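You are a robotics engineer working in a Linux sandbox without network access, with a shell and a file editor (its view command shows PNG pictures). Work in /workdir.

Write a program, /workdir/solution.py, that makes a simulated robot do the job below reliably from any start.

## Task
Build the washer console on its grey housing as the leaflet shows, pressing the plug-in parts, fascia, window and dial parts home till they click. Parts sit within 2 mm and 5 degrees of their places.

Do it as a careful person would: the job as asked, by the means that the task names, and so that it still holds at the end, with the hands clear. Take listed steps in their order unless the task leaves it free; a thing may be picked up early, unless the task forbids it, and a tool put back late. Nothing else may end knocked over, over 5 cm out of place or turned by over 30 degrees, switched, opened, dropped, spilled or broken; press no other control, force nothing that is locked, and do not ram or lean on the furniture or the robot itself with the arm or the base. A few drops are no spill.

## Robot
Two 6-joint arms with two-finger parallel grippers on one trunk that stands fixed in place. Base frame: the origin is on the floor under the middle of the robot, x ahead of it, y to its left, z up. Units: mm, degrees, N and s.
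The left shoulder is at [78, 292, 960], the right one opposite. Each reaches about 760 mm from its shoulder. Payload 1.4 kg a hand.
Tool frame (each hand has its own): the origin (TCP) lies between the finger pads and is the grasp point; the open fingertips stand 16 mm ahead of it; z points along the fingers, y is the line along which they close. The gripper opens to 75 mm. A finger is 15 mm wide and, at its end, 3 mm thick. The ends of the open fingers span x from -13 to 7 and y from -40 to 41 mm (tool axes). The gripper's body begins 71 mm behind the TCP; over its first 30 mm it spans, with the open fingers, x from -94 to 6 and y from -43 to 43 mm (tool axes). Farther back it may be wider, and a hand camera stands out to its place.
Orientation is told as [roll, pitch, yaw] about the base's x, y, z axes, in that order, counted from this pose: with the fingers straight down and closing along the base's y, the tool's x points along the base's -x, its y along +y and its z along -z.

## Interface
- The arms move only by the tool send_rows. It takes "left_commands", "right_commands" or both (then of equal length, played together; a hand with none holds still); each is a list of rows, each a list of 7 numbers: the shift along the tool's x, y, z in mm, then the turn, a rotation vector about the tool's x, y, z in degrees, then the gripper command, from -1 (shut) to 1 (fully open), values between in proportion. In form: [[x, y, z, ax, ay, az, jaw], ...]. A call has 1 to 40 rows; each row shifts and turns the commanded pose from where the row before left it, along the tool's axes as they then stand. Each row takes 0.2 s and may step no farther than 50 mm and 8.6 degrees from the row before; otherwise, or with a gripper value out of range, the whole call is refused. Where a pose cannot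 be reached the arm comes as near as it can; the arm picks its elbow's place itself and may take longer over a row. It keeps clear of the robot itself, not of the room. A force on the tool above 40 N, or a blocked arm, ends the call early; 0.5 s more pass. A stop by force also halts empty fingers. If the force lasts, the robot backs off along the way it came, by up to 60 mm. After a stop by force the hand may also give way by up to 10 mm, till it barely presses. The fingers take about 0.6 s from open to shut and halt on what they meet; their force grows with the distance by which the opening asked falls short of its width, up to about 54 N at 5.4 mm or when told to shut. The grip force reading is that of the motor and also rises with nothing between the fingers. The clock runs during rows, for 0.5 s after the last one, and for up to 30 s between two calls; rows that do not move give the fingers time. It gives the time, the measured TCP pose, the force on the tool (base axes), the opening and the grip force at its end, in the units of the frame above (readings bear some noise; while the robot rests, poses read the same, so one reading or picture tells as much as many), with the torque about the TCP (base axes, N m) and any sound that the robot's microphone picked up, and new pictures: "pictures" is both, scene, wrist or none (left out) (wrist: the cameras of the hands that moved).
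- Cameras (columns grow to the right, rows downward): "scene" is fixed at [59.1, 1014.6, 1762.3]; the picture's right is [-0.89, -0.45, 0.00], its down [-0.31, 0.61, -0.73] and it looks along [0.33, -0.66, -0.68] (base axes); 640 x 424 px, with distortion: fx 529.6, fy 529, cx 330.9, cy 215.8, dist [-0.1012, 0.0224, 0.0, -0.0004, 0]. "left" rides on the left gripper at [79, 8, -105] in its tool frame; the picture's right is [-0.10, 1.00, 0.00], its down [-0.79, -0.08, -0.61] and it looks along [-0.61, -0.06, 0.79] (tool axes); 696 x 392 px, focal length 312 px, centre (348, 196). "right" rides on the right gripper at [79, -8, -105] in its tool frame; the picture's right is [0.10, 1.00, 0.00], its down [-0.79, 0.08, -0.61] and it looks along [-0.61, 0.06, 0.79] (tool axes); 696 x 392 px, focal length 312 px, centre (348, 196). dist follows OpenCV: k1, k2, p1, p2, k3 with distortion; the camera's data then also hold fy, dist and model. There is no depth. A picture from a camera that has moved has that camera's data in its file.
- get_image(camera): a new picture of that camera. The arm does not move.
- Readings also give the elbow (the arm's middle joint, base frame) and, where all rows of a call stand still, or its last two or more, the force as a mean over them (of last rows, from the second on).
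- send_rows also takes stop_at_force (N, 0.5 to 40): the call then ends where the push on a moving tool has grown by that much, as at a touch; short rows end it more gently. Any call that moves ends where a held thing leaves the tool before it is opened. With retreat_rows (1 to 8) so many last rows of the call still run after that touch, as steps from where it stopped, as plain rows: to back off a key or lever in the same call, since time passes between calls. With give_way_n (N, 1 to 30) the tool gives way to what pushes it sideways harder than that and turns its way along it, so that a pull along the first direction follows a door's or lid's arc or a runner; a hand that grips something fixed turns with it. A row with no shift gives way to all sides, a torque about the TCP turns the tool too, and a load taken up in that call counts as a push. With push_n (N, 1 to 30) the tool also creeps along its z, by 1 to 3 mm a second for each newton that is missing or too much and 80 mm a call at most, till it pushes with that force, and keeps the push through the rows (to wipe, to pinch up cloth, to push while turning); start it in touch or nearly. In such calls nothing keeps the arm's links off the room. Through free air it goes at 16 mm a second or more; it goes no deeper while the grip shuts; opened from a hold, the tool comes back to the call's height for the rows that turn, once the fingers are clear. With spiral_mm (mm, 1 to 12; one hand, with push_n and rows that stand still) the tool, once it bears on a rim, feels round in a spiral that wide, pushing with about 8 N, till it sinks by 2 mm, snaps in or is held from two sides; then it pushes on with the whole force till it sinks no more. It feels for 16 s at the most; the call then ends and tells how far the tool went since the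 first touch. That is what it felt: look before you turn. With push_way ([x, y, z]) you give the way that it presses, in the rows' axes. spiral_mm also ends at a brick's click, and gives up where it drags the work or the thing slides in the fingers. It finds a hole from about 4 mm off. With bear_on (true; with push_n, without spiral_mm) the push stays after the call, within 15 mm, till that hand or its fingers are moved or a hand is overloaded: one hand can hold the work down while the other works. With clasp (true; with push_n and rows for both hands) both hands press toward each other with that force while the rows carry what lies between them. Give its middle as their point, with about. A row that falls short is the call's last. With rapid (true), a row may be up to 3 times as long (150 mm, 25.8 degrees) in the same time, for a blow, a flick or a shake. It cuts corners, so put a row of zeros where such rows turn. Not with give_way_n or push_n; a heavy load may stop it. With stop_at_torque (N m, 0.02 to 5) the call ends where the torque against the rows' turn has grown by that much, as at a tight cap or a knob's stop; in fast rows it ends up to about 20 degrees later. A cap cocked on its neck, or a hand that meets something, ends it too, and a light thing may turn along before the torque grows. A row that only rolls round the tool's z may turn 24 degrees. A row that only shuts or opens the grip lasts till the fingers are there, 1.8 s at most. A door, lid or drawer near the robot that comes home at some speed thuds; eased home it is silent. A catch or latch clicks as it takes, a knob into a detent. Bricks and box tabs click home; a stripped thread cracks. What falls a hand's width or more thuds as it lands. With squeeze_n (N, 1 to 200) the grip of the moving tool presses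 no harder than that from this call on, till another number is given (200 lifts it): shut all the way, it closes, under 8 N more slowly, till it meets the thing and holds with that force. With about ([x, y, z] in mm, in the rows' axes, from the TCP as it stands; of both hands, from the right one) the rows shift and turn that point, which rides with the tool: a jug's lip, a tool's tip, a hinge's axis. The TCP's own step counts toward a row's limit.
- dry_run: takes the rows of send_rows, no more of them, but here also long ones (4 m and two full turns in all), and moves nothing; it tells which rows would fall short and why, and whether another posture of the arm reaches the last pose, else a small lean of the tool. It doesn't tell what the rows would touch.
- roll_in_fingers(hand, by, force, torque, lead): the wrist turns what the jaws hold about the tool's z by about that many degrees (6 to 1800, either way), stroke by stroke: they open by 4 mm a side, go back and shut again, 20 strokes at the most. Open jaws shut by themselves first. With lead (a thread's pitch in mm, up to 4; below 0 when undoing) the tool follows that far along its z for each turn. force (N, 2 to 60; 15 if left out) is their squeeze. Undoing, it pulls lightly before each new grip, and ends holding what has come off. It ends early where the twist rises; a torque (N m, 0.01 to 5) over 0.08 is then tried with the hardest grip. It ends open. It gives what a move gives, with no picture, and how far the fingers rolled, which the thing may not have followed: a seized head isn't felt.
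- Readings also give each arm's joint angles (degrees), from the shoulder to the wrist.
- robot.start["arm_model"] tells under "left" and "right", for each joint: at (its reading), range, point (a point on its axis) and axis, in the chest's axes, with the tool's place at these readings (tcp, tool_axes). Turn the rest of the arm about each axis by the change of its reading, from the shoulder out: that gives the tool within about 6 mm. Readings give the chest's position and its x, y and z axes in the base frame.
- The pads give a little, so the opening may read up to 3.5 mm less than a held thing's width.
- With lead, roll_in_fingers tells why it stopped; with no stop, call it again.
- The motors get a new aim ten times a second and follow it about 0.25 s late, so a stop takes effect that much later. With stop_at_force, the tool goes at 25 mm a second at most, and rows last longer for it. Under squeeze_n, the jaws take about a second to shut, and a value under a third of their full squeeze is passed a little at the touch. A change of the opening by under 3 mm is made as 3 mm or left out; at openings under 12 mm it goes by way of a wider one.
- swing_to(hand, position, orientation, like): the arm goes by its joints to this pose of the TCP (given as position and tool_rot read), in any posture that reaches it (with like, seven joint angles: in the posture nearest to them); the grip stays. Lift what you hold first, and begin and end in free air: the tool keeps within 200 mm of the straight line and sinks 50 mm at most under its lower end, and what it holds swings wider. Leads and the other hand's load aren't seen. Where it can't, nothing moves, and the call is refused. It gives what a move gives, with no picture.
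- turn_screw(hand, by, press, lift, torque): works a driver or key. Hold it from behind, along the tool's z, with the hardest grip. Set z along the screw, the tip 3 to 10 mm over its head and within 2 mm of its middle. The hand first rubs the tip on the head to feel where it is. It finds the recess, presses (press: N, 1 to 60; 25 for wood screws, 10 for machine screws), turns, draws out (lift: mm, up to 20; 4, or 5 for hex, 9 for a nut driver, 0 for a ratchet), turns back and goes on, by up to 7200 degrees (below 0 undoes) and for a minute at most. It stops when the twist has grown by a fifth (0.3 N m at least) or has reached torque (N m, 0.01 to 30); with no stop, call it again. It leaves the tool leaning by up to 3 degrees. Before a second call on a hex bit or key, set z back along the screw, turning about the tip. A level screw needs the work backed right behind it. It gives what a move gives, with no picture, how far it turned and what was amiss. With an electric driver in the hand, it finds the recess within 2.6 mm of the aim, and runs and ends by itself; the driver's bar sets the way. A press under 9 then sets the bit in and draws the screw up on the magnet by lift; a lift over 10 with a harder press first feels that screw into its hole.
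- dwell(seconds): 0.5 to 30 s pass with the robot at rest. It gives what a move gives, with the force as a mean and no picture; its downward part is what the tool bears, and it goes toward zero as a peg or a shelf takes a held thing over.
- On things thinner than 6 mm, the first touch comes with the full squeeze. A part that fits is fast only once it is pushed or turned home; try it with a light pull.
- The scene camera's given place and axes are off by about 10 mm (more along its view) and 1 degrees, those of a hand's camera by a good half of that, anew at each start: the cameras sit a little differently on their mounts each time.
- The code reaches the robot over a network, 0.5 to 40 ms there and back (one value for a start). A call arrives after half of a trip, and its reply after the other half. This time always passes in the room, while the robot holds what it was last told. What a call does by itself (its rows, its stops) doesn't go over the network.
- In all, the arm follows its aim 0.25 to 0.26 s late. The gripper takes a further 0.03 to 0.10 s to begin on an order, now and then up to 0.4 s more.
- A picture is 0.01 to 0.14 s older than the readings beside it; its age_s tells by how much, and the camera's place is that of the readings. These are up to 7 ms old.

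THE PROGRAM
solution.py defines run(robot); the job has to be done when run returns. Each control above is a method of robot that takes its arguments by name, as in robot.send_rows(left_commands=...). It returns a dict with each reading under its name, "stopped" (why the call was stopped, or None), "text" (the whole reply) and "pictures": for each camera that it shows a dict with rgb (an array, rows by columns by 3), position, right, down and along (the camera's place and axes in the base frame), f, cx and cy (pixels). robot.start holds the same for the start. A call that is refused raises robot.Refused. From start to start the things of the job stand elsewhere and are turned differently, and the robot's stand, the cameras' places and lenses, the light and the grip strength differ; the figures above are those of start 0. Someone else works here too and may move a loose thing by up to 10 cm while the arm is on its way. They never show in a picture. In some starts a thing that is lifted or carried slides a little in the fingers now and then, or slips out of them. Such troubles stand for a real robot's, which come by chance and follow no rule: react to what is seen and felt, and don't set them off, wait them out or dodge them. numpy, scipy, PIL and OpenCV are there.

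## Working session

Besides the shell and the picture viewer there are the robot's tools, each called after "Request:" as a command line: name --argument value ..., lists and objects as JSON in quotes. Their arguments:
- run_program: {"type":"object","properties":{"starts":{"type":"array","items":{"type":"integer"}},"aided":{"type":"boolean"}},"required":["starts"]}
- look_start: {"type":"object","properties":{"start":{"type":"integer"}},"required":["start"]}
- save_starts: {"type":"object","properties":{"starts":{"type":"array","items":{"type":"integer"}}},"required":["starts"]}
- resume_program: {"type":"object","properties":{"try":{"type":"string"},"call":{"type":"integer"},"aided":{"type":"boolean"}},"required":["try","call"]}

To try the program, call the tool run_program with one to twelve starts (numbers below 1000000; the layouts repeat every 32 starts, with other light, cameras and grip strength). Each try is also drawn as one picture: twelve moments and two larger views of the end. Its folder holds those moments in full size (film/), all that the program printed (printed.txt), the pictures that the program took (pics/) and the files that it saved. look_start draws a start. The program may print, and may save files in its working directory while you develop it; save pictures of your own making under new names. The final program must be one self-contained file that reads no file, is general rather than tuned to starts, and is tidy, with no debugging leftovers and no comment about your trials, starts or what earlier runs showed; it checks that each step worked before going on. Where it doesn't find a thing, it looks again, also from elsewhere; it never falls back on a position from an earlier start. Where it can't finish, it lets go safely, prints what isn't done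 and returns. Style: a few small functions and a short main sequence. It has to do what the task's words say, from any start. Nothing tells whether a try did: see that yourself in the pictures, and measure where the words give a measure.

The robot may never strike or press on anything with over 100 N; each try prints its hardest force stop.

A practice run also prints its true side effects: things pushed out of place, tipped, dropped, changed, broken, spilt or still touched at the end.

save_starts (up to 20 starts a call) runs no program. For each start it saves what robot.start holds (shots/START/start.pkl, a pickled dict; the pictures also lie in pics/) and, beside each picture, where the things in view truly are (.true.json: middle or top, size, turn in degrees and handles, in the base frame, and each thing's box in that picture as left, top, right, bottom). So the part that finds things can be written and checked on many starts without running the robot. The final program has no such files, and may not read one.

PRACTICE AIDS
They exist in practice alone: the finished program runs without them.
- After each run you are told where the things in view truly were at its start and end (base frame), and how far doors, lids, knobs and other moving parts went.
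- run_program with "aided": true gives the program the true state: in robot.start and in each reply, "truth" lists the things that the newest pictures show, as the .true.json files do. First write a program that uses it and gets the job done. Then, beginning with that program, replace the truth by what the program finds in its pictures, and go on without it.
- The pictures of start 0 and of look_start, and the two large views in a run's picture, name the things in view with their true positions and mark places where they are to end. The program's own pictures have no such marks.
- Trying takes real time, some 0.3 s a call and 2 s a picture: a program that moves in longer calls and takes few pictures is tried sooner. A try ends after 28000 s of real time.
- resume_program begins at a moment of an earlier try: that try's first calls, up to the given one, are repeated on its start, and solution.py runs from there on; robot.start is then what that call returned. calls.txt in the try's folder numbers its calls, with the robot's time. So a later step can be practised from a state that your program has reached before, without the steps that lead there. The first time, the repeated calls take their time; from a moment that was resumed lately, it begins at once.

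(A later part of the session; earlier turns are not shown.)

```bash
cd /workdir; ls; wc -l src/*.py exp/*.py dev/*.py; cat src/a_geom.py src/b_solid.py
```

```text
__pycache__
dev
exp
geo.py
k1.py
k2.py
lst.py
mont.py
pics
rot.py
runs
shots
solution.py
src
start0
tri.py
v
zoom.py
    85 src/a_geom.py
   131 src/b_solid.py
   209 src/c_parts.py
   217 src/d_view.py
   212 src/e_arm.py
   235 src/f_plan.py
    73 src/g_see.py
    85 src/h_calib.py
   183 src/i_find.py
    48 src/k_work.py
    23 exp/b.py
    82 exp/base.py
    13 exp/cur.py
    15 exp/e1.py
    21 exp/e2.py
    10 exp/e3.py
    17 exp/e4.py
    12 exp/e5.py
    29 exp/h.py
    26 exp/kin.py
    36 dev/armfit.py
    20 dev/back.py
    25 dev/bfit.py
    28 dev/bfit2.py
    18 dev/cal1.py
    22 dev/colours.py
     5 dev/crop.py
    23 dev/crops.py
     7 dev/ed.py
    40 dev/ffit.py
    59 dev/harness.py
    71 dev/lib.py
    27 dev/ortho.py
   118 dev/pm.py
    44 dev/shape.py
    12 dev/show.py
    33 dev/small.py
    30 dev/small2.py
  2344 total
"""Builds the washer console as its leaflet shows.

Every part has a small solid model. The hand cameras fit these models to the edges in their pictures,
which gives where the hand, what it holds and the work truly are. Units: mm, N and degrees.
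"""
import collections
import contextlib
import functools
import itertools

import cv2
import numpy as np
from scipy import ndimage
from scipy.spatial import ConvexHull
from scipy.spatial.transform import Rotation

TABLE = 740.0
UP = np.array([0.0, 0.0, 1.0])


class Trouble(Exception):
    """A step did not work."""


# ---------------------------------------------------------------- poses (4 x 4 matrices)

def shift(x=0.0, y=0.0, z=0.0):
    T = np.eye(4)
    T[:3, 3] = x, y, z
    return T


def turn(axis, degrees):
    """A turn, or an array of turns, about the x, y or z axis (0, 1, 2)."""
    c, s = np.cos(np.radians(degrees)), np.sin(np.radians(degrees))
    i, j = (axis + 1) % 3, (axis + 2) % 3
    T = np.zeros(np.shape(c) + (4, 4)) + np.eye(4)
    T[..., i, i], T[..., i, j], T[..., j, i], T[..., j, j] = c, -s, s, c
    return T


def twist(v):
    """The pose given by a shift and a rotation vector."""
    T = shift(*v[:3])
    T[:3, :3] = cv2.Rodrigues(np.radians(np.asarray(v[3:], float)))[0]
    return T


def untwist(T):
    return np.r_[T[:3, 3], Rotation.from_matrix(T[:3, :3]).as_rotvec(degrees=True)]


def raised(T, by):
    return shift(z=by) @ T


def inv(T):
    out = np.eye(4)
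    out[:3, :3] = T[:3, :3].T
    out[:3, 3] = -T[:3, :3].T @ T[:3, 3]
    return out


def apply(T, points):
    return np.asarray(points, float) @ T[:3, :3].T + T[:3, 3]


def length(v):
    return np.sqrt(np.sum(np.square(v), axis=-1))


def unit(v):
    return v / np.maximum(length(v), 1e-9)[..., None]


def heading(v):
    return np.degrees(np.arctan2(v[1], v[0]))


def angle(a, b):
    return np.degrees(np.arccos(np.clip(np.dot(a, b), -1, 1)))


def wrap(degrees):
    return (degrees + 180) % 360 - 180


# ---------------------------------------------------------------- solid models

class Solid:
    """A convex solid, less its holes. `disc` (x, y, radius) makes it an upright cylinder."""

    def __init__(self, corners, planes, lines, colour, holes=(), disc=None):
        self.corners, self.planes = np.array(corners, float), np.array(planes, float)
        self.lines, self.colour, self.holes, self.disc = lines, np.array(colour, float), holes, disc
        self.middle = (self.corners.min(0) + self.corners.max(0)) / 2
        self.radius = length(self.corners - self.middle).max()
        self.rims, self.clear = self._rims(), colour == SMOKED

    def _rims(self):
        """Points on the sharp edges, with the edges' directions."""
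        out = [np.zeros((0, 6))] + [line_points(a, b) for a, b in self.lines]
        if self.disc:
            x, y, r = self.disc
            a = np.linspace(0, 2 * np.pi, int(8 + 2 * round(r)), endpoint=False)
            c, s, o = np.cos(a), np.sin(a), 0 * a
            out += [np.c_[x + r * c, y + r * s, o + z, -s, c, o] for z in self.corners[[0, -1], 2]]
        return np.vstack(out)

    def edges(self, eye):
        """The edge points as seen from `eye`, with those of the holes."""
        out = [self.rims] + [hole.edges(eye) for hole in self.holes]
        if self.disc:
            x, y, r = self.disc
            far = np.hypot(eye[0] - x, eye[1] - y)
            for side in (-1, 1) if far > r else ():
                a = np.arctan2(eye[1] - y, eye[0] - x) + side * np.arccos(r / far)
                out.append(line_points(*[(x + r * np.cos(a), y + r * np.sin(a), z) for z in self.corners[[0, -1], 2]]))
        return np.vstack(out)

    def span(self, eye, rays):
        """Where the rays enter and leave the solid, and its normals there."""
        rate = rays @ self.planes[:, :3].T
        rate[np.abs(rate) < 1e-9] = 1e-9
        t = (self.planes[:, 3] - self.planes[:, :3] @ eye) / rate
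        near, far = np.where(rate < 0, t, -1e9), np.where(rate > 0, t, 1e9)
        t0, t1 = near.max(1), far.min(1)
        n0, n1 = self.planes[near.argmax(1), :3], self.planes[far.argmin(1), :3]
        if self.disc:
            off, flat = eye[:2] - self.disc[:2], rays[:, :2]
            a, b = np.sum(flat * flat, 1) + 1e-12, flat @ off
            square = b * b - a * (off @ off - self.disc[2] ** 2)
            root = np.sqrt(np.maximum(square, 0))
            for t, n, sign in ((t0, n0, -1), (t1, n1, 1)):
                side = (sign * root - b) / a
                on = sign * side < sign * t
                t[on] = side[on]
                n[on] = np.c_[(off + flat[on] * side[on, None]) / self.disc[2], np.zeros(on.sum())]
            t1[square <= 0] = -1e9
        return t0, t1, n0, n1

    def hit(self, eye, rays):
        """Distance to the surface along each ray (inf for a miss), its normal, and whether it is in a hole."""
        t, leave, normal, _ = self.span(eye, rays)
        inner = np.zeros(len(rays), bool)
        for hole in self.holes:
            h0, h1, _, wall = hole.span(eye, rays)
            through = (h0 <= t + 1e-3) & (h1 > t)
            t[through], normal[through] = h1[through], -wall[through]
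            inner |= through
        return np.where((t < leave - 1e-3) & (t > 0), t, np.inf), normal, inner

    def distance(self, points):
        """About how far the points lie outside the solid."""
        d = (points @ self.planes[:, :3].T - self.planes[:, 3]).max(1)
        return np.maximum(d, length(points[:, :2] - self.disc[:2]) - self.disc[2]) if self.disc else d


def line_points(a, b):
    a, b = np.array(a, float), np.array(b, float)
    size = round(length(b - a) / 4) * 4 + 1
    count = int(max(2, size / np.clip(size / 8, 2, 6)))
    part = (np.arange(count)[:, None] + 0.5) / count
    return np.c_[a + part * (b - a), np.tile(unit(b - a), (count, 1))]


def box(x, y, long, wide, z0, z1, colour=(0, 0, 0), holes=()):
    low, high = np.array([x - long / 2, y - wide / 2, z0]), np.array([x + long / 2, y + wide / 2, z1])
    corners = [np.where(pick, high, low) for pick in itertools.product((0, 1), repeat=3)]
    lines = [(corners[i], corners[i + bit]) for bit in (1, 2, 4) for i in range(8) if not i & bit]
    return Solid(corners, np.r_[np.c_[np.eye(3), high], np.c_[-np.eye(3), -low]], lines, colour, holes)


def disc(x, y, across, z0, z1, colour=(0, 0, 0), holes=()):
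    r, around = across / 2, np.linspace(0, 2 * np.pi, 12, endpoint=False)
    corners = [(x + r * np.cos(a), y + r * np.sin(a), z) for z in (z0, z1) for a in around]
    return Solid(corners, [(0, 0, 1, z1), (0, 0, -1, -z0)], [], colour, holes, (x, y, r))


def hull(corners, lines, colour):
    planes = np.unique(ConvexHull(corners).equations.round(4), axis=0) * [1, 1, 1, -1]
    return Solid(corners, planes, [(corners[i], corners[j]) for i, j in lines], colour)


class Body:
    """Solids at a pose."""

    def __init__(self, solids, pose):
        self.solids, self.pose = solids, pose

    def corners(self):
        return apply(self.pose, np.vstack([solid.corners for solid in self.solids]))

    def distance(self, points):
        local = apply(inv(self.pose), points)
        return np.min([solid.distance(local) for solid in self.solids], axis=0)


def cast(bodies, eye, rays):
    """For each unit ray: how far it goes, the colour that it should meet, and which body (-1: the table)."""
    depth = np.where(rays[:, 2] < -1e-3, (TABLE - 1 - eye[2]) / np.minimum(rays[:, 2], -1e-3), 1e5)
    colour, which = np.tile(BLUE_TOP, (len(rays), 1)), np.full(len(rays), -1)
    for number, body in sorted(enumerate(bodies), key=lambda pair: pair[1].solids[0].clear):
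        R, behind = body.pose[:3, :3], depth.copy() if body.solids[0].clear else depth
        local_eye, local = R.T @ (eye - body.pose[:3, 3]), rays @ R
        for solid in body.solids:
            to = solid.middle - local_eye
            near = np.flatnonzero(to @ to - (local @ to) ** 2 < solid.radius ** 2)
            if len(near):
                t, normal, inner = solid.hit(local_eye, local[near])
                first = t < behind[near]
                up, near = (normal[first] @ R[2]).clip(-0.2)[:, None], near[first]
                light = (SIDE_LIGHT + (1 - SIDE_LIGHT) * up) * np.where(inner[first], 0.75, 1)[:, None]
                colour[near] += (solid.colour * light - colour[near]) * (0.6 if solid.clear else 1)
                depth[near], which[near] = t[first], number
    return depth, colour, which
```

```bash
cd /workdir; cat src/c_parts.py src/d_view.py
```

```text
# ---------------------------------------------------------------- the things of the job
# Each is modelled as it stands when built in: x toward the dial, y away from the keys, z up from its foot.

BLUE_TOP, SIDE_LIGHT = np.array([103.0, 120, 139]), np.array([0.42, 0.445, 0.47])
BLACK, DARK, GREY, WHITE = (45, 46, 46), (61, 63, 63), (134, 139, 140), (222, 226, 227)
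PAPER, CREAM, CHROME, SMOKED = (230, 226, 208), (214, 212, 193), (175, 177, 175), (55, 65, 70)
BRASS, PINK, GREEN, PURPLE = (160, 138, 75), (200, 159, 161), (58, 105, 72), (78, 69, 102)
ORANGE, YELLOW, TEAL, NAVY, SLATE = (198, 112, 57), (203, 182, 66), (94, 182, 178), (60, 83, 133), (86, 90, 92)
MIRROR = tuple(0.9 * BLUE_TOP / SIDE_LIGHT)
KEY_COLOURS = {"red": (177, 64, 62), "blue": (60, 101, 168), "grey": (141, 146, 150), "green": (68, 152, 86)}
KEYS = [(-63.5 + 21 * (i - 2.5), -11.5) for i in range(6)]
ROUND = 24


class Kind:
    """A kind of thing.

    turns: in how many ways it can be turned about z and look the same
    rests: the tilts, about x and then y, in which it can lie, the likeliest first
    grips: where the pads go (x, y, z), the width there, the closing line's heading and the fingers' depth
    entry: how far above its place it first meets what takes it
    loose: how far above its place it may be let go
    """

    def __init__(self, solids, colour, turns=1, rests=((0, 0),), grips=(), entry=0, loose=0, rough=False, lifts=(0,)):
        self.solids, self.colour, self.turns, self.grips = solids, np.array(colour, float), turns, grips
        self.entry, self.loose, self.rough, self.lifts = entry, loose, rough, lifts
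        corners = np.vstack([solid.corners for solid in solids])
        self.middle = (corners.min(0) + corners.max(0)) / 2
        self.radius, self.height = length(corners - self.middle).max(), corners[:, 2].max()
        self.large = self.radius > 60
        self.level = 0 if rough else solids[0].corners[:, 2].max() if self.large else 5
        self.bulk = np.prod(np.sort(np.ptp(corners, axis=0))[1:]) * (0.8 if turns == ROUND else 1)
        self.foot = corners[corners[:, 2] < 0.1]
        self.foot_size = np.ptp(self.foot[:, :2], axis=0).min() / 2
        tilts = [turn(1, y) @ turn(0, x) @ shift(*-self.middle) for x, y in rests]
        self.rests = [shift(z=-apply(tilt, corners)[:, 2].min()) @ tilt for tilt in tilts]


def socket(x, y, outside, inside, top):
    shape = box if len(outside) == 2 else disc
    return shape(x, y, *outside, 1.6, top, BLACK, [shape(x, y, *inside, 1.6, top)])


def tube(outside, inside, z0, z1, colour):
    return disc(0, 0, outside, z0, z1, colour, [disc(0, 0, inside, z0, z1)])


def board_solids():
    return ([box(0, 0, 281, 47, 0, 1.6, GREEN, [disc(79, 16, 5.4, 0, 1.6)])]
            + [disc(x, y, 8.7, 1.6, 3.4, DARK) for x, y in KEYS]
            + [disc(x, -11.5, 4.2, 1.6, 16.2, CREAM) for x in (-131.5, 4.5)]
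            + [socket(x, 12.2, (17, 11.7), (12, 6.5), 6.8) for x in (-118, -84)]
            + [socket(-52, 12.2, (18, 10), (13.2, 4.3), 6.8), socket(-25, 12.2, (13,), (6.9,), 6.8),
               socket(46, 6, (31, 10), (27.5, 4.3), 13.6), socket(110, 0, (24.7,), (11.8,), 6.6),
               box(5, 12.4, 21.5, 18, 1.6, 21, NAVY), box(5, 12.4, 13.6, 18.3, 1.6, 21.2, (195, 160, 75))])


def housing_solids():
    return ([box(0, 0, 294, 60, 0, 3.3, GREY), box(0, 0, 288.3, 54.3, 3.3, 11, GREY, [box(0, 0, 282, 48, 3.3, 11)]),
             disc(79, 16, 4.7, 3.3, 16, KEY_COLOURS["red"])]
            + [box(x, 0, 4.1, 48, 3.3, 8, GREY) for x in (-135, -85, -35, 20, 60, 110, 135)])


def fascia_solids():
    holes = [disc(x, y, 15.1, 29, 32.2) for x, y in KEYS]
    holes += [disc(110, 0, 31.4, 29, 32.2), box(46, 0, 51.6, 27.7, 29, 32.2), box(0, 0, 289, 55, 0, 29.01)]
    return [box(0, 0, 294.3, 60.2, 0, 32.2, WHITE, holes)]


def frame_solids():
    holes = [disc(x + 63.5, 0, 14.4, 0, 11.5) for x, _ in KEYS] + [disc(x, 0, 5, 0, 11.5) for x in (-68, 68)]
    return [box(0, 0, 147.2, 22.3, 0, 11.5, CREAM, holes)]


def display_solids():
    loops = [(x, y) for x in (-11.3, 1.8, 13.2) for y in (-3.7, 3.7)]
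    return ([box(0, 0, 50, 23.6, 6, 15.5, (200, 200, 195)), box(0, 0, 50.01, 23.61, 15.3, 15.6, BLACK), box(0, 6, 26, 3.6, 0, 6, BRASS),
             disc(-20.5, 6, 5, 15.6, 15.7, KEY_COLOURS["red"])]
            + [box(x, y, 8.6, 9.4, 15.6, 15.7, (170, 178, 172), [box(x, y, 4.8, 5.6, 15.65, 15.7)]) for x, y in loops])


def plug_in(long, wide, plug, colour):
    solids = [box(0, 0, long, wide, 5.4, 19.3, colour), box(0, 0, *plug, 0, 5.4, BRASS)]
    grips = [(0, 0, 14.5, long, 0, 4), (0, 0, 13, long, 0, 2), (0, 0, 15.5, wide, 90, 4)]
    return Kind(solids, colour, 2, ((90, 0), (0, 0), (0, 90), (180, 0)), grips, entry=5.3)


def key(colour):
    return Kind([disc(0, 0, 13.5, 0, 28.4, colour)], colour, ROUND, ((0, 0), (90, 0)), [(0, 0, 24, 14, 0, 4), (0, 0, 22, 14, 0, 2)], 10, 3)


def wedge(wide, deep, high, colour):
    corners = [(x, y, z) for x in (-wide / 2, wide / 2) for y, z in ((0, 0), (deep / 2, high), (deep, 0))]
    return hull(corners, [(0, 3), (0, 1), (3, 4), (1, 4), (1, 2), (4, 5), (2, 5)], colour)


KINDS = {
    "housing": Kind(housing_solids(), GREY),
    "board": Kind(board_solids(), GREEN, grips=[(5, 12.4, 15, 21.5, 0, 7), (5, 12.4, 15, 18, 90, 7)], entry=11, lifts=(0, 12)),
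    "key frame": Kind(frame_solids(), CREAM, 2, ((0, 0), (90, 0)), [(0, 0, 8, 22, 90, 4)], 15),
    "relay": plug_in(18.7, 14.3, (11.3, 4.6), ORANGE),
    "capacitor": plug_in(17.8, 10.3, (12.2, 2.8), YELLOW),
    "buzzer": Kind([disc(0, 0, 13.8, 5.5, 15.3, SLATE), disc(0, 0, 6.6, 0, 5.5, BRASS)], SLATE, ROUND,
                   ((0, 0), (90, 0), (180, 0)), [(0, 0, 11.5, 14, 0, 4), (0, 0, 11.5, 14, 0, 2)], 5.3),
    "display": Kind(display_solids(), BLACK, 1, ((22, 0), (-55, 0), (90, 0), (-90, 0), (180, 0)),
                    [(0, 0, 12, 50, 0, 4), (0, 0, 12, 50, 0, 2), (0, 0, 12, 24, 90, 4), (0, 0, 12, 24, 90, 2)], 6),
    "rotor": Kind([disc(0, 0, across, z0, z1, PURPLE) for across, z0, z1 in
                   ((25, 5.5, 16.3), (11, 0, 5.5), (13.7, 16.3, 33), (9, 33, 42.4))], PURPLE, ROUND,
                  ((107, 0), (0, 0), (38, 0)), [(0, 0, 27, 14, 0, 5), (0, 0, 27, 14, 0, 2), (0, 0, 12, 25, 0, 4)], 5.3),
    "light ring": Kind([tube(41, 25.6, 0, 21.6, TEAL)], TEAL, ROUND, ((0, 0), (90, 0)),
                       [(0, 0, 16, 41, 0, 6)], 17),
    "fascia": Kind(fascia_solids(), WHITE, grips=[(0, 0, 21, 60, 90, 9)], entry=8.5),
    "window": Kind([box(0, 0, 58, 34, 3, 6.5, SMOKED), box(0, 0, 51, 26.6, 0, 3, SMOKED)], DARK, 2,
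                   grips=[(0, 0, 5.5, 34, 90, 1), (0, 0, 5.5, 58, 0, 1)], entry=3, loose=1),
    "bezel": Kind([tube(44, 24.2, 5.3, 9.3, MIRROR), tube(44.01, 24.2, 9.3, 9.5, CHROME), tube(30, 24.2, 0, 5.3, MIRROR)],
                  CHROME, ROUND, grips=[(0, 0, 7.5, 45, 0, 2)], entry=5, loose=2),
    "knob": Kind([disc(0, 0, 33.6, 0, 18, WHITE, [disc(0, 0, 22.4, 13.3, 18)])], WHITE, ROUND,
                 ((0, 0), (90, 0), (180, 0)), [(0, 0, 12, 34, 0, 5)], 10),
    "cap": Kind([disc(0, 0, 29, 3.8, 8.3, NAVY), disc(0, 0, 21, 0, 3.8, NAVY)], NAVY, ROUND,
                grips=[(0, 0, 6, 29, 0, 2)], entry=4, loose=2),
    **{name + " key": key(colour) for name, colour in KEY_COLOURS.items()},
    "plug tray": Kind([box(0, 0, 150, 104, 0, 12.2, PINK, [
        box(-50, -30, 12.2, 7.1, 4, 12.2), box(0, -30, 12.2, 7.1, 4, 12.2), box(50, -30, 13.3, 5.1, 4, 12.2),
        box(-30, 31, 27.5, 5.5, 4, 12.2), disc(50, 25, 8, 4, 12.2)])], PINK),
    "dial tray": Kind([box(0, 0, 156, 116, 0, 12.2, PINK, [
        disc(-40, 30, 32.8, 4, 12.2), disc(-40, -33, 13.1, 4, 12.2), disc(40, -33, 22.8, 4, 12.2),
        box(37, 31, 52, 28, 9.2, 12.2)])], PINK),
    "board rest": Kind([box(0, 0, 169, 12, 0, 4, DARK)] + [box(x, 0, 11.6, 35.4, 0, 11.4, DARK) for x in (-90, 90)], DARK, 2),
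    "leaflet": Kind([wedge(421, 294, 263, PAPER)], PAPER, 2, rough=True),
    "bin": Kind([box(0, 0, 230, 142, 0, 130, DARK)], BLACK, 2, rough=True),
}

# The leaflet's steps: the part, what takes it, its place there, and where it is pressed till it clicks.
STEPS = [
    ("board", "housing", (0, 0, 8), []),
    ("key frame", "board", (-63.5, -11.5, 1.6), []),
    ("relay", "board", (-118, 12.2, 1.5), [(0, 0)]),
    ("relay", "board", (-84, 12.2, 1.5), [(0, 0)]),
    ("capacitor", "board", (-52, 12.2, 1.5), [(0, 0)]),
    ("buzzer", "board", (-25, 12.2, 1.5), [(0, 0)]),
    ("display", "board", (46, 0, 8.6), [(0, 6)]),
    ("rotor", "board", (110, 0, 1.5), [(0, 0)]),
    ("light ring", "board", (110, 0, 1.6), []),
    *[(colour + " key", "key frame", (x + 63.5, 0, 2), [])
      for colour, (x, _) in zip(("red", "blue", "grey", "grey", "grey", "green"), KEYS)],
    ("fascia", "housing", (0, 0, 3.3), [(0, 0)]),
    ("window", "fascia", (46, 0, 29.2), [(0, 0)]),
    ("bezel", "fascia", (110, 0, 27), [(0, 17)]),
    ("knob", "rotor", (0, 0, 33.5), [(0, 0)]),
    ("cap", "knob", (0, 0, 14), [(0, 0)]),
]


class Thing(Body):
    """A thing on the table or in a hand. `host` is what it has been built onto."""

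    def __init__(self, name, pose):
        self.name, self.kind, self.host = name, KINDS[name], None
        super().__init__(self.kind.solids, pose)

    def middle(self):
        return apply(self.pose, self.kind.middle)


# ---------------------------------------------------------------- the gripper, in the tool's frame

FINGER = np.array([(16, -4, 2.9), (-10.7, -26, 7.6), (-53, -54, 25)])  # along it: z, rear edge's x, thickness
PALM = [box(-43.5, 0, 101, 90, -110, -53, BLACK), box(-44, 0, 70, 70, -200, -110, BLACK),
        box(83, 0, 24, 44, -134, -108, BLACK), box(40, 0, 70, 36, -150, -120, BLACK)]


def finger_solids(width):
    solids = []
    for side, piece in itertools.product((-1, 1), (0, 1)):
        corners = [(x, side * (width / 2 + y), z) for z, rear, thick in FINGER[piece:piece + 2]
                   for x, y in ((6, 0), (6, thick), (rear, thick / 2), (rear, 0))]
        solids.append(hull(corners, [(1, 5), (3, 7), (0, 4)] + [(0, 1), (0, 3)] * (piece == 0), (60, 60, 60)))
    return solids


def finger_points(width, levels, spacing):
    points = []
    for z in levels:
        rear, thick = (np.interp(-z, -FINGER[:, 0], FINGER[:, i]) for i in (1, 2))
        points += [(x, side * (width / 2 + y), z) for side in (-1, 1)
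                   for x in np.linspace(rear, 6, int((6 - rear) / spacing) + 2)
                   for y in np.linspace(0, thick, int(thick / spacing / 1.5) + 2)]
    return np.array(points)


def skin(solids, spacing):
    """Points on the boxes around the solids."""
    points = []
    for solid in solids:
        low, high = solid.corners.min(0), solid.corners.max(0)
        lines = [np.linspace(a, b, int((b - a) / spacing) + 2) for a, b in zip(low, high)]
        grid = np.stack(np.meshgrid(*lines), -1).reshape(-1, 3)
        points.append(grid[((grid == low) | (grid == high)).any(1)])
    return np.vstack(points)


@functools.cache
def hand_points(width):
    """Close points on the fingers' ends, and sparse ones on the rest of the hand."""
    return (finger_points(width, np.arange(16, -15, -3), 3),
            np.vstack([finger_points(width, np.linspace(-20, -53, 4), 12), skin(PALM[::2], 16), skin(PALM[1::2], 25)]))


# ---------------------------------------------------------------- pictures and edge fitting

OPPONENT = np.array([[1 / 3, 1 / 3, 1 / 3], [1.2, -1.2, 0], [-0.7, -0.7, 1.4]], np.float32)
HUE = np.array([[-1, 0, 1], [-0.5, 1, -0.5], [1 / 3, 1 / 3, 1 / 3]], np.float32)


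def hue(rgb):
    """How much bluer, greener and brighter a colour is than the table, as logarithms."""
    return np.log((np.asarray(rgb, np.float32) + 8) / (BLUE_TOP + 8).astype(np.float32)) @ HUE.T


def unlike(hues, rgb):
    """From 0 where the hues may be those of this colour in some light, to 1."""
    wanted = hue(rgb)
    vivid = np.minimum(length(wanted[..., :2]), length((wanted - hue(GREY))[..., :2]))
    room = np.float32([0.055, 0.03, 0.5]) + vivid[..., None] * np.float32([0.28, 0.18, 0])
    return np.minimum(length((hues - wanted) / room) / 3, 1) ** 2


class View:
    """A picture, with its colours scaled so that the table has its usual blue, and the camera's pose."""

    def __init__(self, picture, pose=None):
        self.focal = np.array([picture["f"], picture.get("fy", picture["f"])])
        self.centre = np.array([picture["cx"], picture["cy"]])
        self.pose = told_pose(picture) if pose is None else pose
        rgb = np.asarray(picture["rgb"], np.float32)
        if "dist" in picture:
            K = np.array([[self.focal[0], 0, self.centre[0]], [0, self.focal[1], self.centre[1]], [0, 0, 1]])
            rgb = cv2.undistort(rgb, K, np.array(picture["dist"], float))
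        self.rgb = cv2.GaussianBlur(rgb * (BLUE_TOP / table_colour(rgb)).astype(np.float32), (0, 0), 0.6)
        self.tones, self.hues = self.rgb @ OPPONENT.T, hue(self.rgb)
        self.size = np.array(rgb.shape[1::-1])
        self.riders = []

    def project(self, points):
        local = apply(inv(self.pose), points)
        return local[..., :2] / np.maximum(local[..., 2:], 1) * self.focal + self.centre

    def rays(self, pixels):
        flat = (np.asarray(pixels, float) - self.centre) / self.focal
        return unit(np.c_[flat, np.ones(len(flat))]) @ self.pose[:3, :3].T

    def on_level(self, pixels, z):
        rays = self.rays(pixels)
        return self.pose[:3, 3] + rays * ((z - self.pose[2, 3]) / np.minimum(rays[:, 2:], -1e-3))

    def shows(self, pixels, margin=3):
        return np.all((pixels >= margin) & (pixels <= self.size - 1 - margin), axis=-1)

    def carried(self):
        """The fingers and what they hold, which ride with the camera."""
        return [Body(rider.solids, self.pose @ rider.pose) for rider in self.riders]


def told_pose(picture):
    T = shift(*picture["position"])
    T[:3, :3] = Rotation.from_matrix(np.c_[picture["right"], picture["down"], picture["along"]]).as_matrix()
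    return T


def table_colour(rgb):
    """The colour of the well lit parts of the blue table top."""
    small = cv2.resize(rgb, None, fx=0.2, fy=0.2, interpolation=cv2.INTER_AREA).reshape(-1, 3) + 1
    hue = np.log(small[:, [0, 2]] / small[:, 1:2])
    usual = np.log(BLUE_TOP[[0, 2]] / BLUE_TOP[1])
    near = np.ones(len(small), bool)
    for width in (0.19, 0.13, 0.09, 0.07):
        close = (length(hue - usual) < width) & (hue[:, 1] - hue[:, 0] > 0.17) & (small[:, 1] > 50)
        if close.sum() > 30:
            near, usual = close, np.median(hue[close], axis=0)
    return np.exp([usual[0], 0, usual[1]]) * np.percentile(small[near, 1], 60)


def sample(image, pixels):
    count = pixels.size // 2
    rows = np.resize(pixels.astype(np.float32), (count // 256 + 1, 256, 2))
    found = cv2.remap(image, rows, None, cv2.INTER_LINEAR, borderMode=cv2.BORDER_REPLICATE)
    return found.reshape(-1, *image.shape[2:])[:count].reshape(pixels.shape[:-1] + image.shape[2:])


class Outline:
    """The edges of a body that a view should show, and the step in colour expected across each."""

    def __init__(self, view, body, others=(), riders=True):
        self.view, self.body = view, body
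        eye = view.pose[:3, 3]
        edges = np.vstack([solid.edges(apply(inv(body.pose), eye)) for solid in body.solids])
        self.local, self.along = edges[:, :3], edges[:, 3:]
        ahead = (apply(body.pose, self.local) - eye) @ view.pose[:3, 2] > 30
        self.keep(ahead & view.shows(self.pixels()[0], 5))
        pixels, normal = self.pixels()
        bodies = [body, *others] + (view.carried() if riders else [])
        rays = view.rays(np.vstack([pixels + k * normal for k in (-0.7, 0.7, -3.5, 3.5)]))
        depth, colour, which = (a.reshape(4, len(pixels), *a.shape[1:]) for a in cast(bodies, eye, rays))
        gap = depth - length(apply(body.pose, self.local) - eye)
        own = (which[:2] == 0) & (np.abs(gap[:2]) < 6)
        covered = ((which > 0) & (gap < -6)).any(0) | (gap[:2] < -6).all(0) | (gap[:2] < -12).any(0)
        self.step = (colour[1] - colour[0]) @ OPPONENT.T
        self.keep(own.any(0) & ~covered & (length(self.step) > 12))

    def keep(self, which):
        for name in ("local", "along", "step"):
            if hasattr(self, name):
                setattr(self, name, getattr(self, name)[which])

    def pixels(self):
        """Where the edges lie in the picture, and their normals there."""
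        at = self.view.project(apply(self.body.pose, self.local))
        way = unit(self.view.project(apply(self.body.pose, self.local + 0.1 * self.along)) - at)
        return at, way[:, ::-1] * [1, -1]

    def profiles(self, reach):
        """Offsets along the normals; at each, the colour gradient as expected, and how like the edge it is."""
        at, normal = self.pixels()
        offsets = np.arange(-2 * reach - 2, 2 * reach + 3) / 2
        line = at[:, None] + offsets[:, None] * normal[:, None]
        side = (normal[:, ::-1] * [1, -1])[:, None]
        tones = sum(sample(self.view.tones, line + k * side) for k in (-1, 0, 1)) / 3
        change = tones[:, 4:] - tones[:, :-4]
        rise = np.einsum("nsc,nc->ns", change, unit(self.step))
        like = np.clip(rise / (length(change) + 2), 0, 1) * np.tanh(rise.clip(0) / (0.2 * length(self.step)[:, None] + 4))
        return offsets[2:-2], rise, like

    def measure(self, reach):
        """Finds each edge within `reach` pixels; keeps its line in the picture and a weight."""
        at, self.normal = self.pixels()
        self.weight, self.level = np.zeros(len(at)), np.zeros(len(at))
        if len(at):
            offsets, rise, like = self.profiles(reach + 1)
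            peak = (rise[:, 1:-1] >= rise[:, :-2]) & (rise[:, 1:-1] > rise[:, 2:])
            strong = np.sqrt(rise.clip(0) / np.maximum(rise.max(1, keepdims=True), 1))
            merit = (like * strong * np.exp(-0.5 * (offsets / (reach + 1)) ** 2))[:, 1:-1] * peak
            rows, best = np.arange(len(at)), merit.argmax(1) + 1
            a, b, c = (rise[rows, best + k] for k in (-1, 0, 1))
            found = offsets[best] + 0.25 * np.clip((a - c) / np.minimum(a - 2 * b + c, -1e-6), -1, 1)
            self.level = np.sum(at * self.normal, 1) + found
            self.weight = like[rows, best] ** 2 * (merit.max(1) > 0.1)

    def misses(self):
        """How far, in pixels, each edge lies from where it was found, and the gradient of that in space."""
        points = apply(self.body.pose, self.local)
        local = apply(inv(self.view.pose), points)
        scaled = self.normal * self.view.focal / local[:, 2:]
        gradient = np.c_[scaled, -np.sum(scaled * local[:, :2], 1) / local[:, 2]] @ self.view.pose[:3, :3].T
        return np.sum(self.view.project(points) * self.normal, 1) - self.level, points, gradient

    def support(self):
        """The share of the expected edges that the picture shows at their places."""
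        if not len(self.local):
            return 0.0
        self.measure(2)
        return float(np.mean(np.sqrt(self.weight) * np.exp(-0.5 * (self.misses()[0] / 0.9) ** 2)))


class Free:
    """Lets views or bodies move together in a fit, by about `sigma` along and about the axes of `frame`."""

    def __init__(self, owners, sigma, frame):
        self.owners, self.sigma, self.frame = owners, np.maximum(sigma, 1e-3), twist(untwist(frame))
        self.value = np.zeros(6)

    def nudge(self, step):
        self.value = self.value + step
        move = self.frame @ twist(step) @ inv(self.frame)
        for owner in self.owners:
            owner.pose = move @ owner.pose

    def motions(self):
        """How each owner shifts and turns about the base's axes for a unit step of each value."""
        R, M = self.frame[:3, :3], np.zeros((6, 6))
        M[:3, :3], M[3:, 3:], M[:3, 3:] = R, R, np.radians(np.cross(self.frame[:3, 3], R.T).T)
        return {owner: M for owner in self.owners}


def fit(outlines, frees, reaches=(6, 4, 3, 2, 2), noise=0.7):
    """Moves what is free till the outlines lie on the edges of their pictures. Gives the covariance."""
    prior = np.concatenate([free.sigma for free in frees]) ** -2.0
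    ends = np.cumsum([0] + [len(free.sigma) for free in frees])
    for reach in reaches:
        motion = collections.defaultdict(lambda: np.zeros((6, len(prior))))
        for free, first, last in zip(frees, ends, ends[1:]):
            for owner, M in free.motions().items():
                motion[owner][:, first:last] = M
        for outline in outlines:
            outline.measure(reach)
        for scale in (reach, reach / 2, reach / 4):
            H, g = np.diag(prior), prior * np.concatenate([free.value for free in frees])
            for outline in outlines:
                miss, points, gradient = outline.misses()
                J, M = np.c_[gradient, np.radians(np.cross(points, gradient))], motion[outline.body] - motion[outline.view]
                weight = outline.weight / (1 + (miss / scale) ** 2) ** 2 / (noise * max(1, scale)) ** 2
                H += M.T @ (J.T @ (J * weight[:, None])) @ M
                g += M.T @ (J.T @ (weight * miss))
            for free, step in zip(frees, np.split(np.linalg.solve(H, -g), ends[1:-1])):
                free.nudge(step)
    return np.linalg.inv(H)


def best_shift(outlines, reach, stride=1):
    """The shift in pixels at which the outlines of one view meet the most edges, and the share that they meet."""
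    at, normal = (np.vstack(a) for a in zip(*[outline.pixels() for outline in outlines]))
    step = np.vstack([outline.step for outline in outlines])
    if len(at) < 5:
        return np.zeros(2), 0.0
    few = slice(None, None, 1 + len(at) // 300)
    at, normal, step, tones = at[few], normal[few], step[few], outlines[0].view.tones
    span = np.arange(-reach, reach + 1, stride)
    shifts = np.stack(np.meshgrid(span, span), -1).reshape(-1, 2)
    grid, across = at[:, None] + shifts, (0.8 + 0.4 * stride) * normal[:, None]
    change = sample(tones, grid + across) - sample(tones, grid - across)
    rise = np.einsum("nsc,nc->ns", change, unit(step).astype(np.float32)).clip(0)
    score = np.mean(rise / (length(change) + 2) * np.tanh(rise / (0.3 * length(step)[:, None] + 4)), axis=0)
    best = np.argmax(score * (1 - 0.1 * (length(shifts) / reach) ** 2))
    return shifts[best].astype(float), float(score[best])
```

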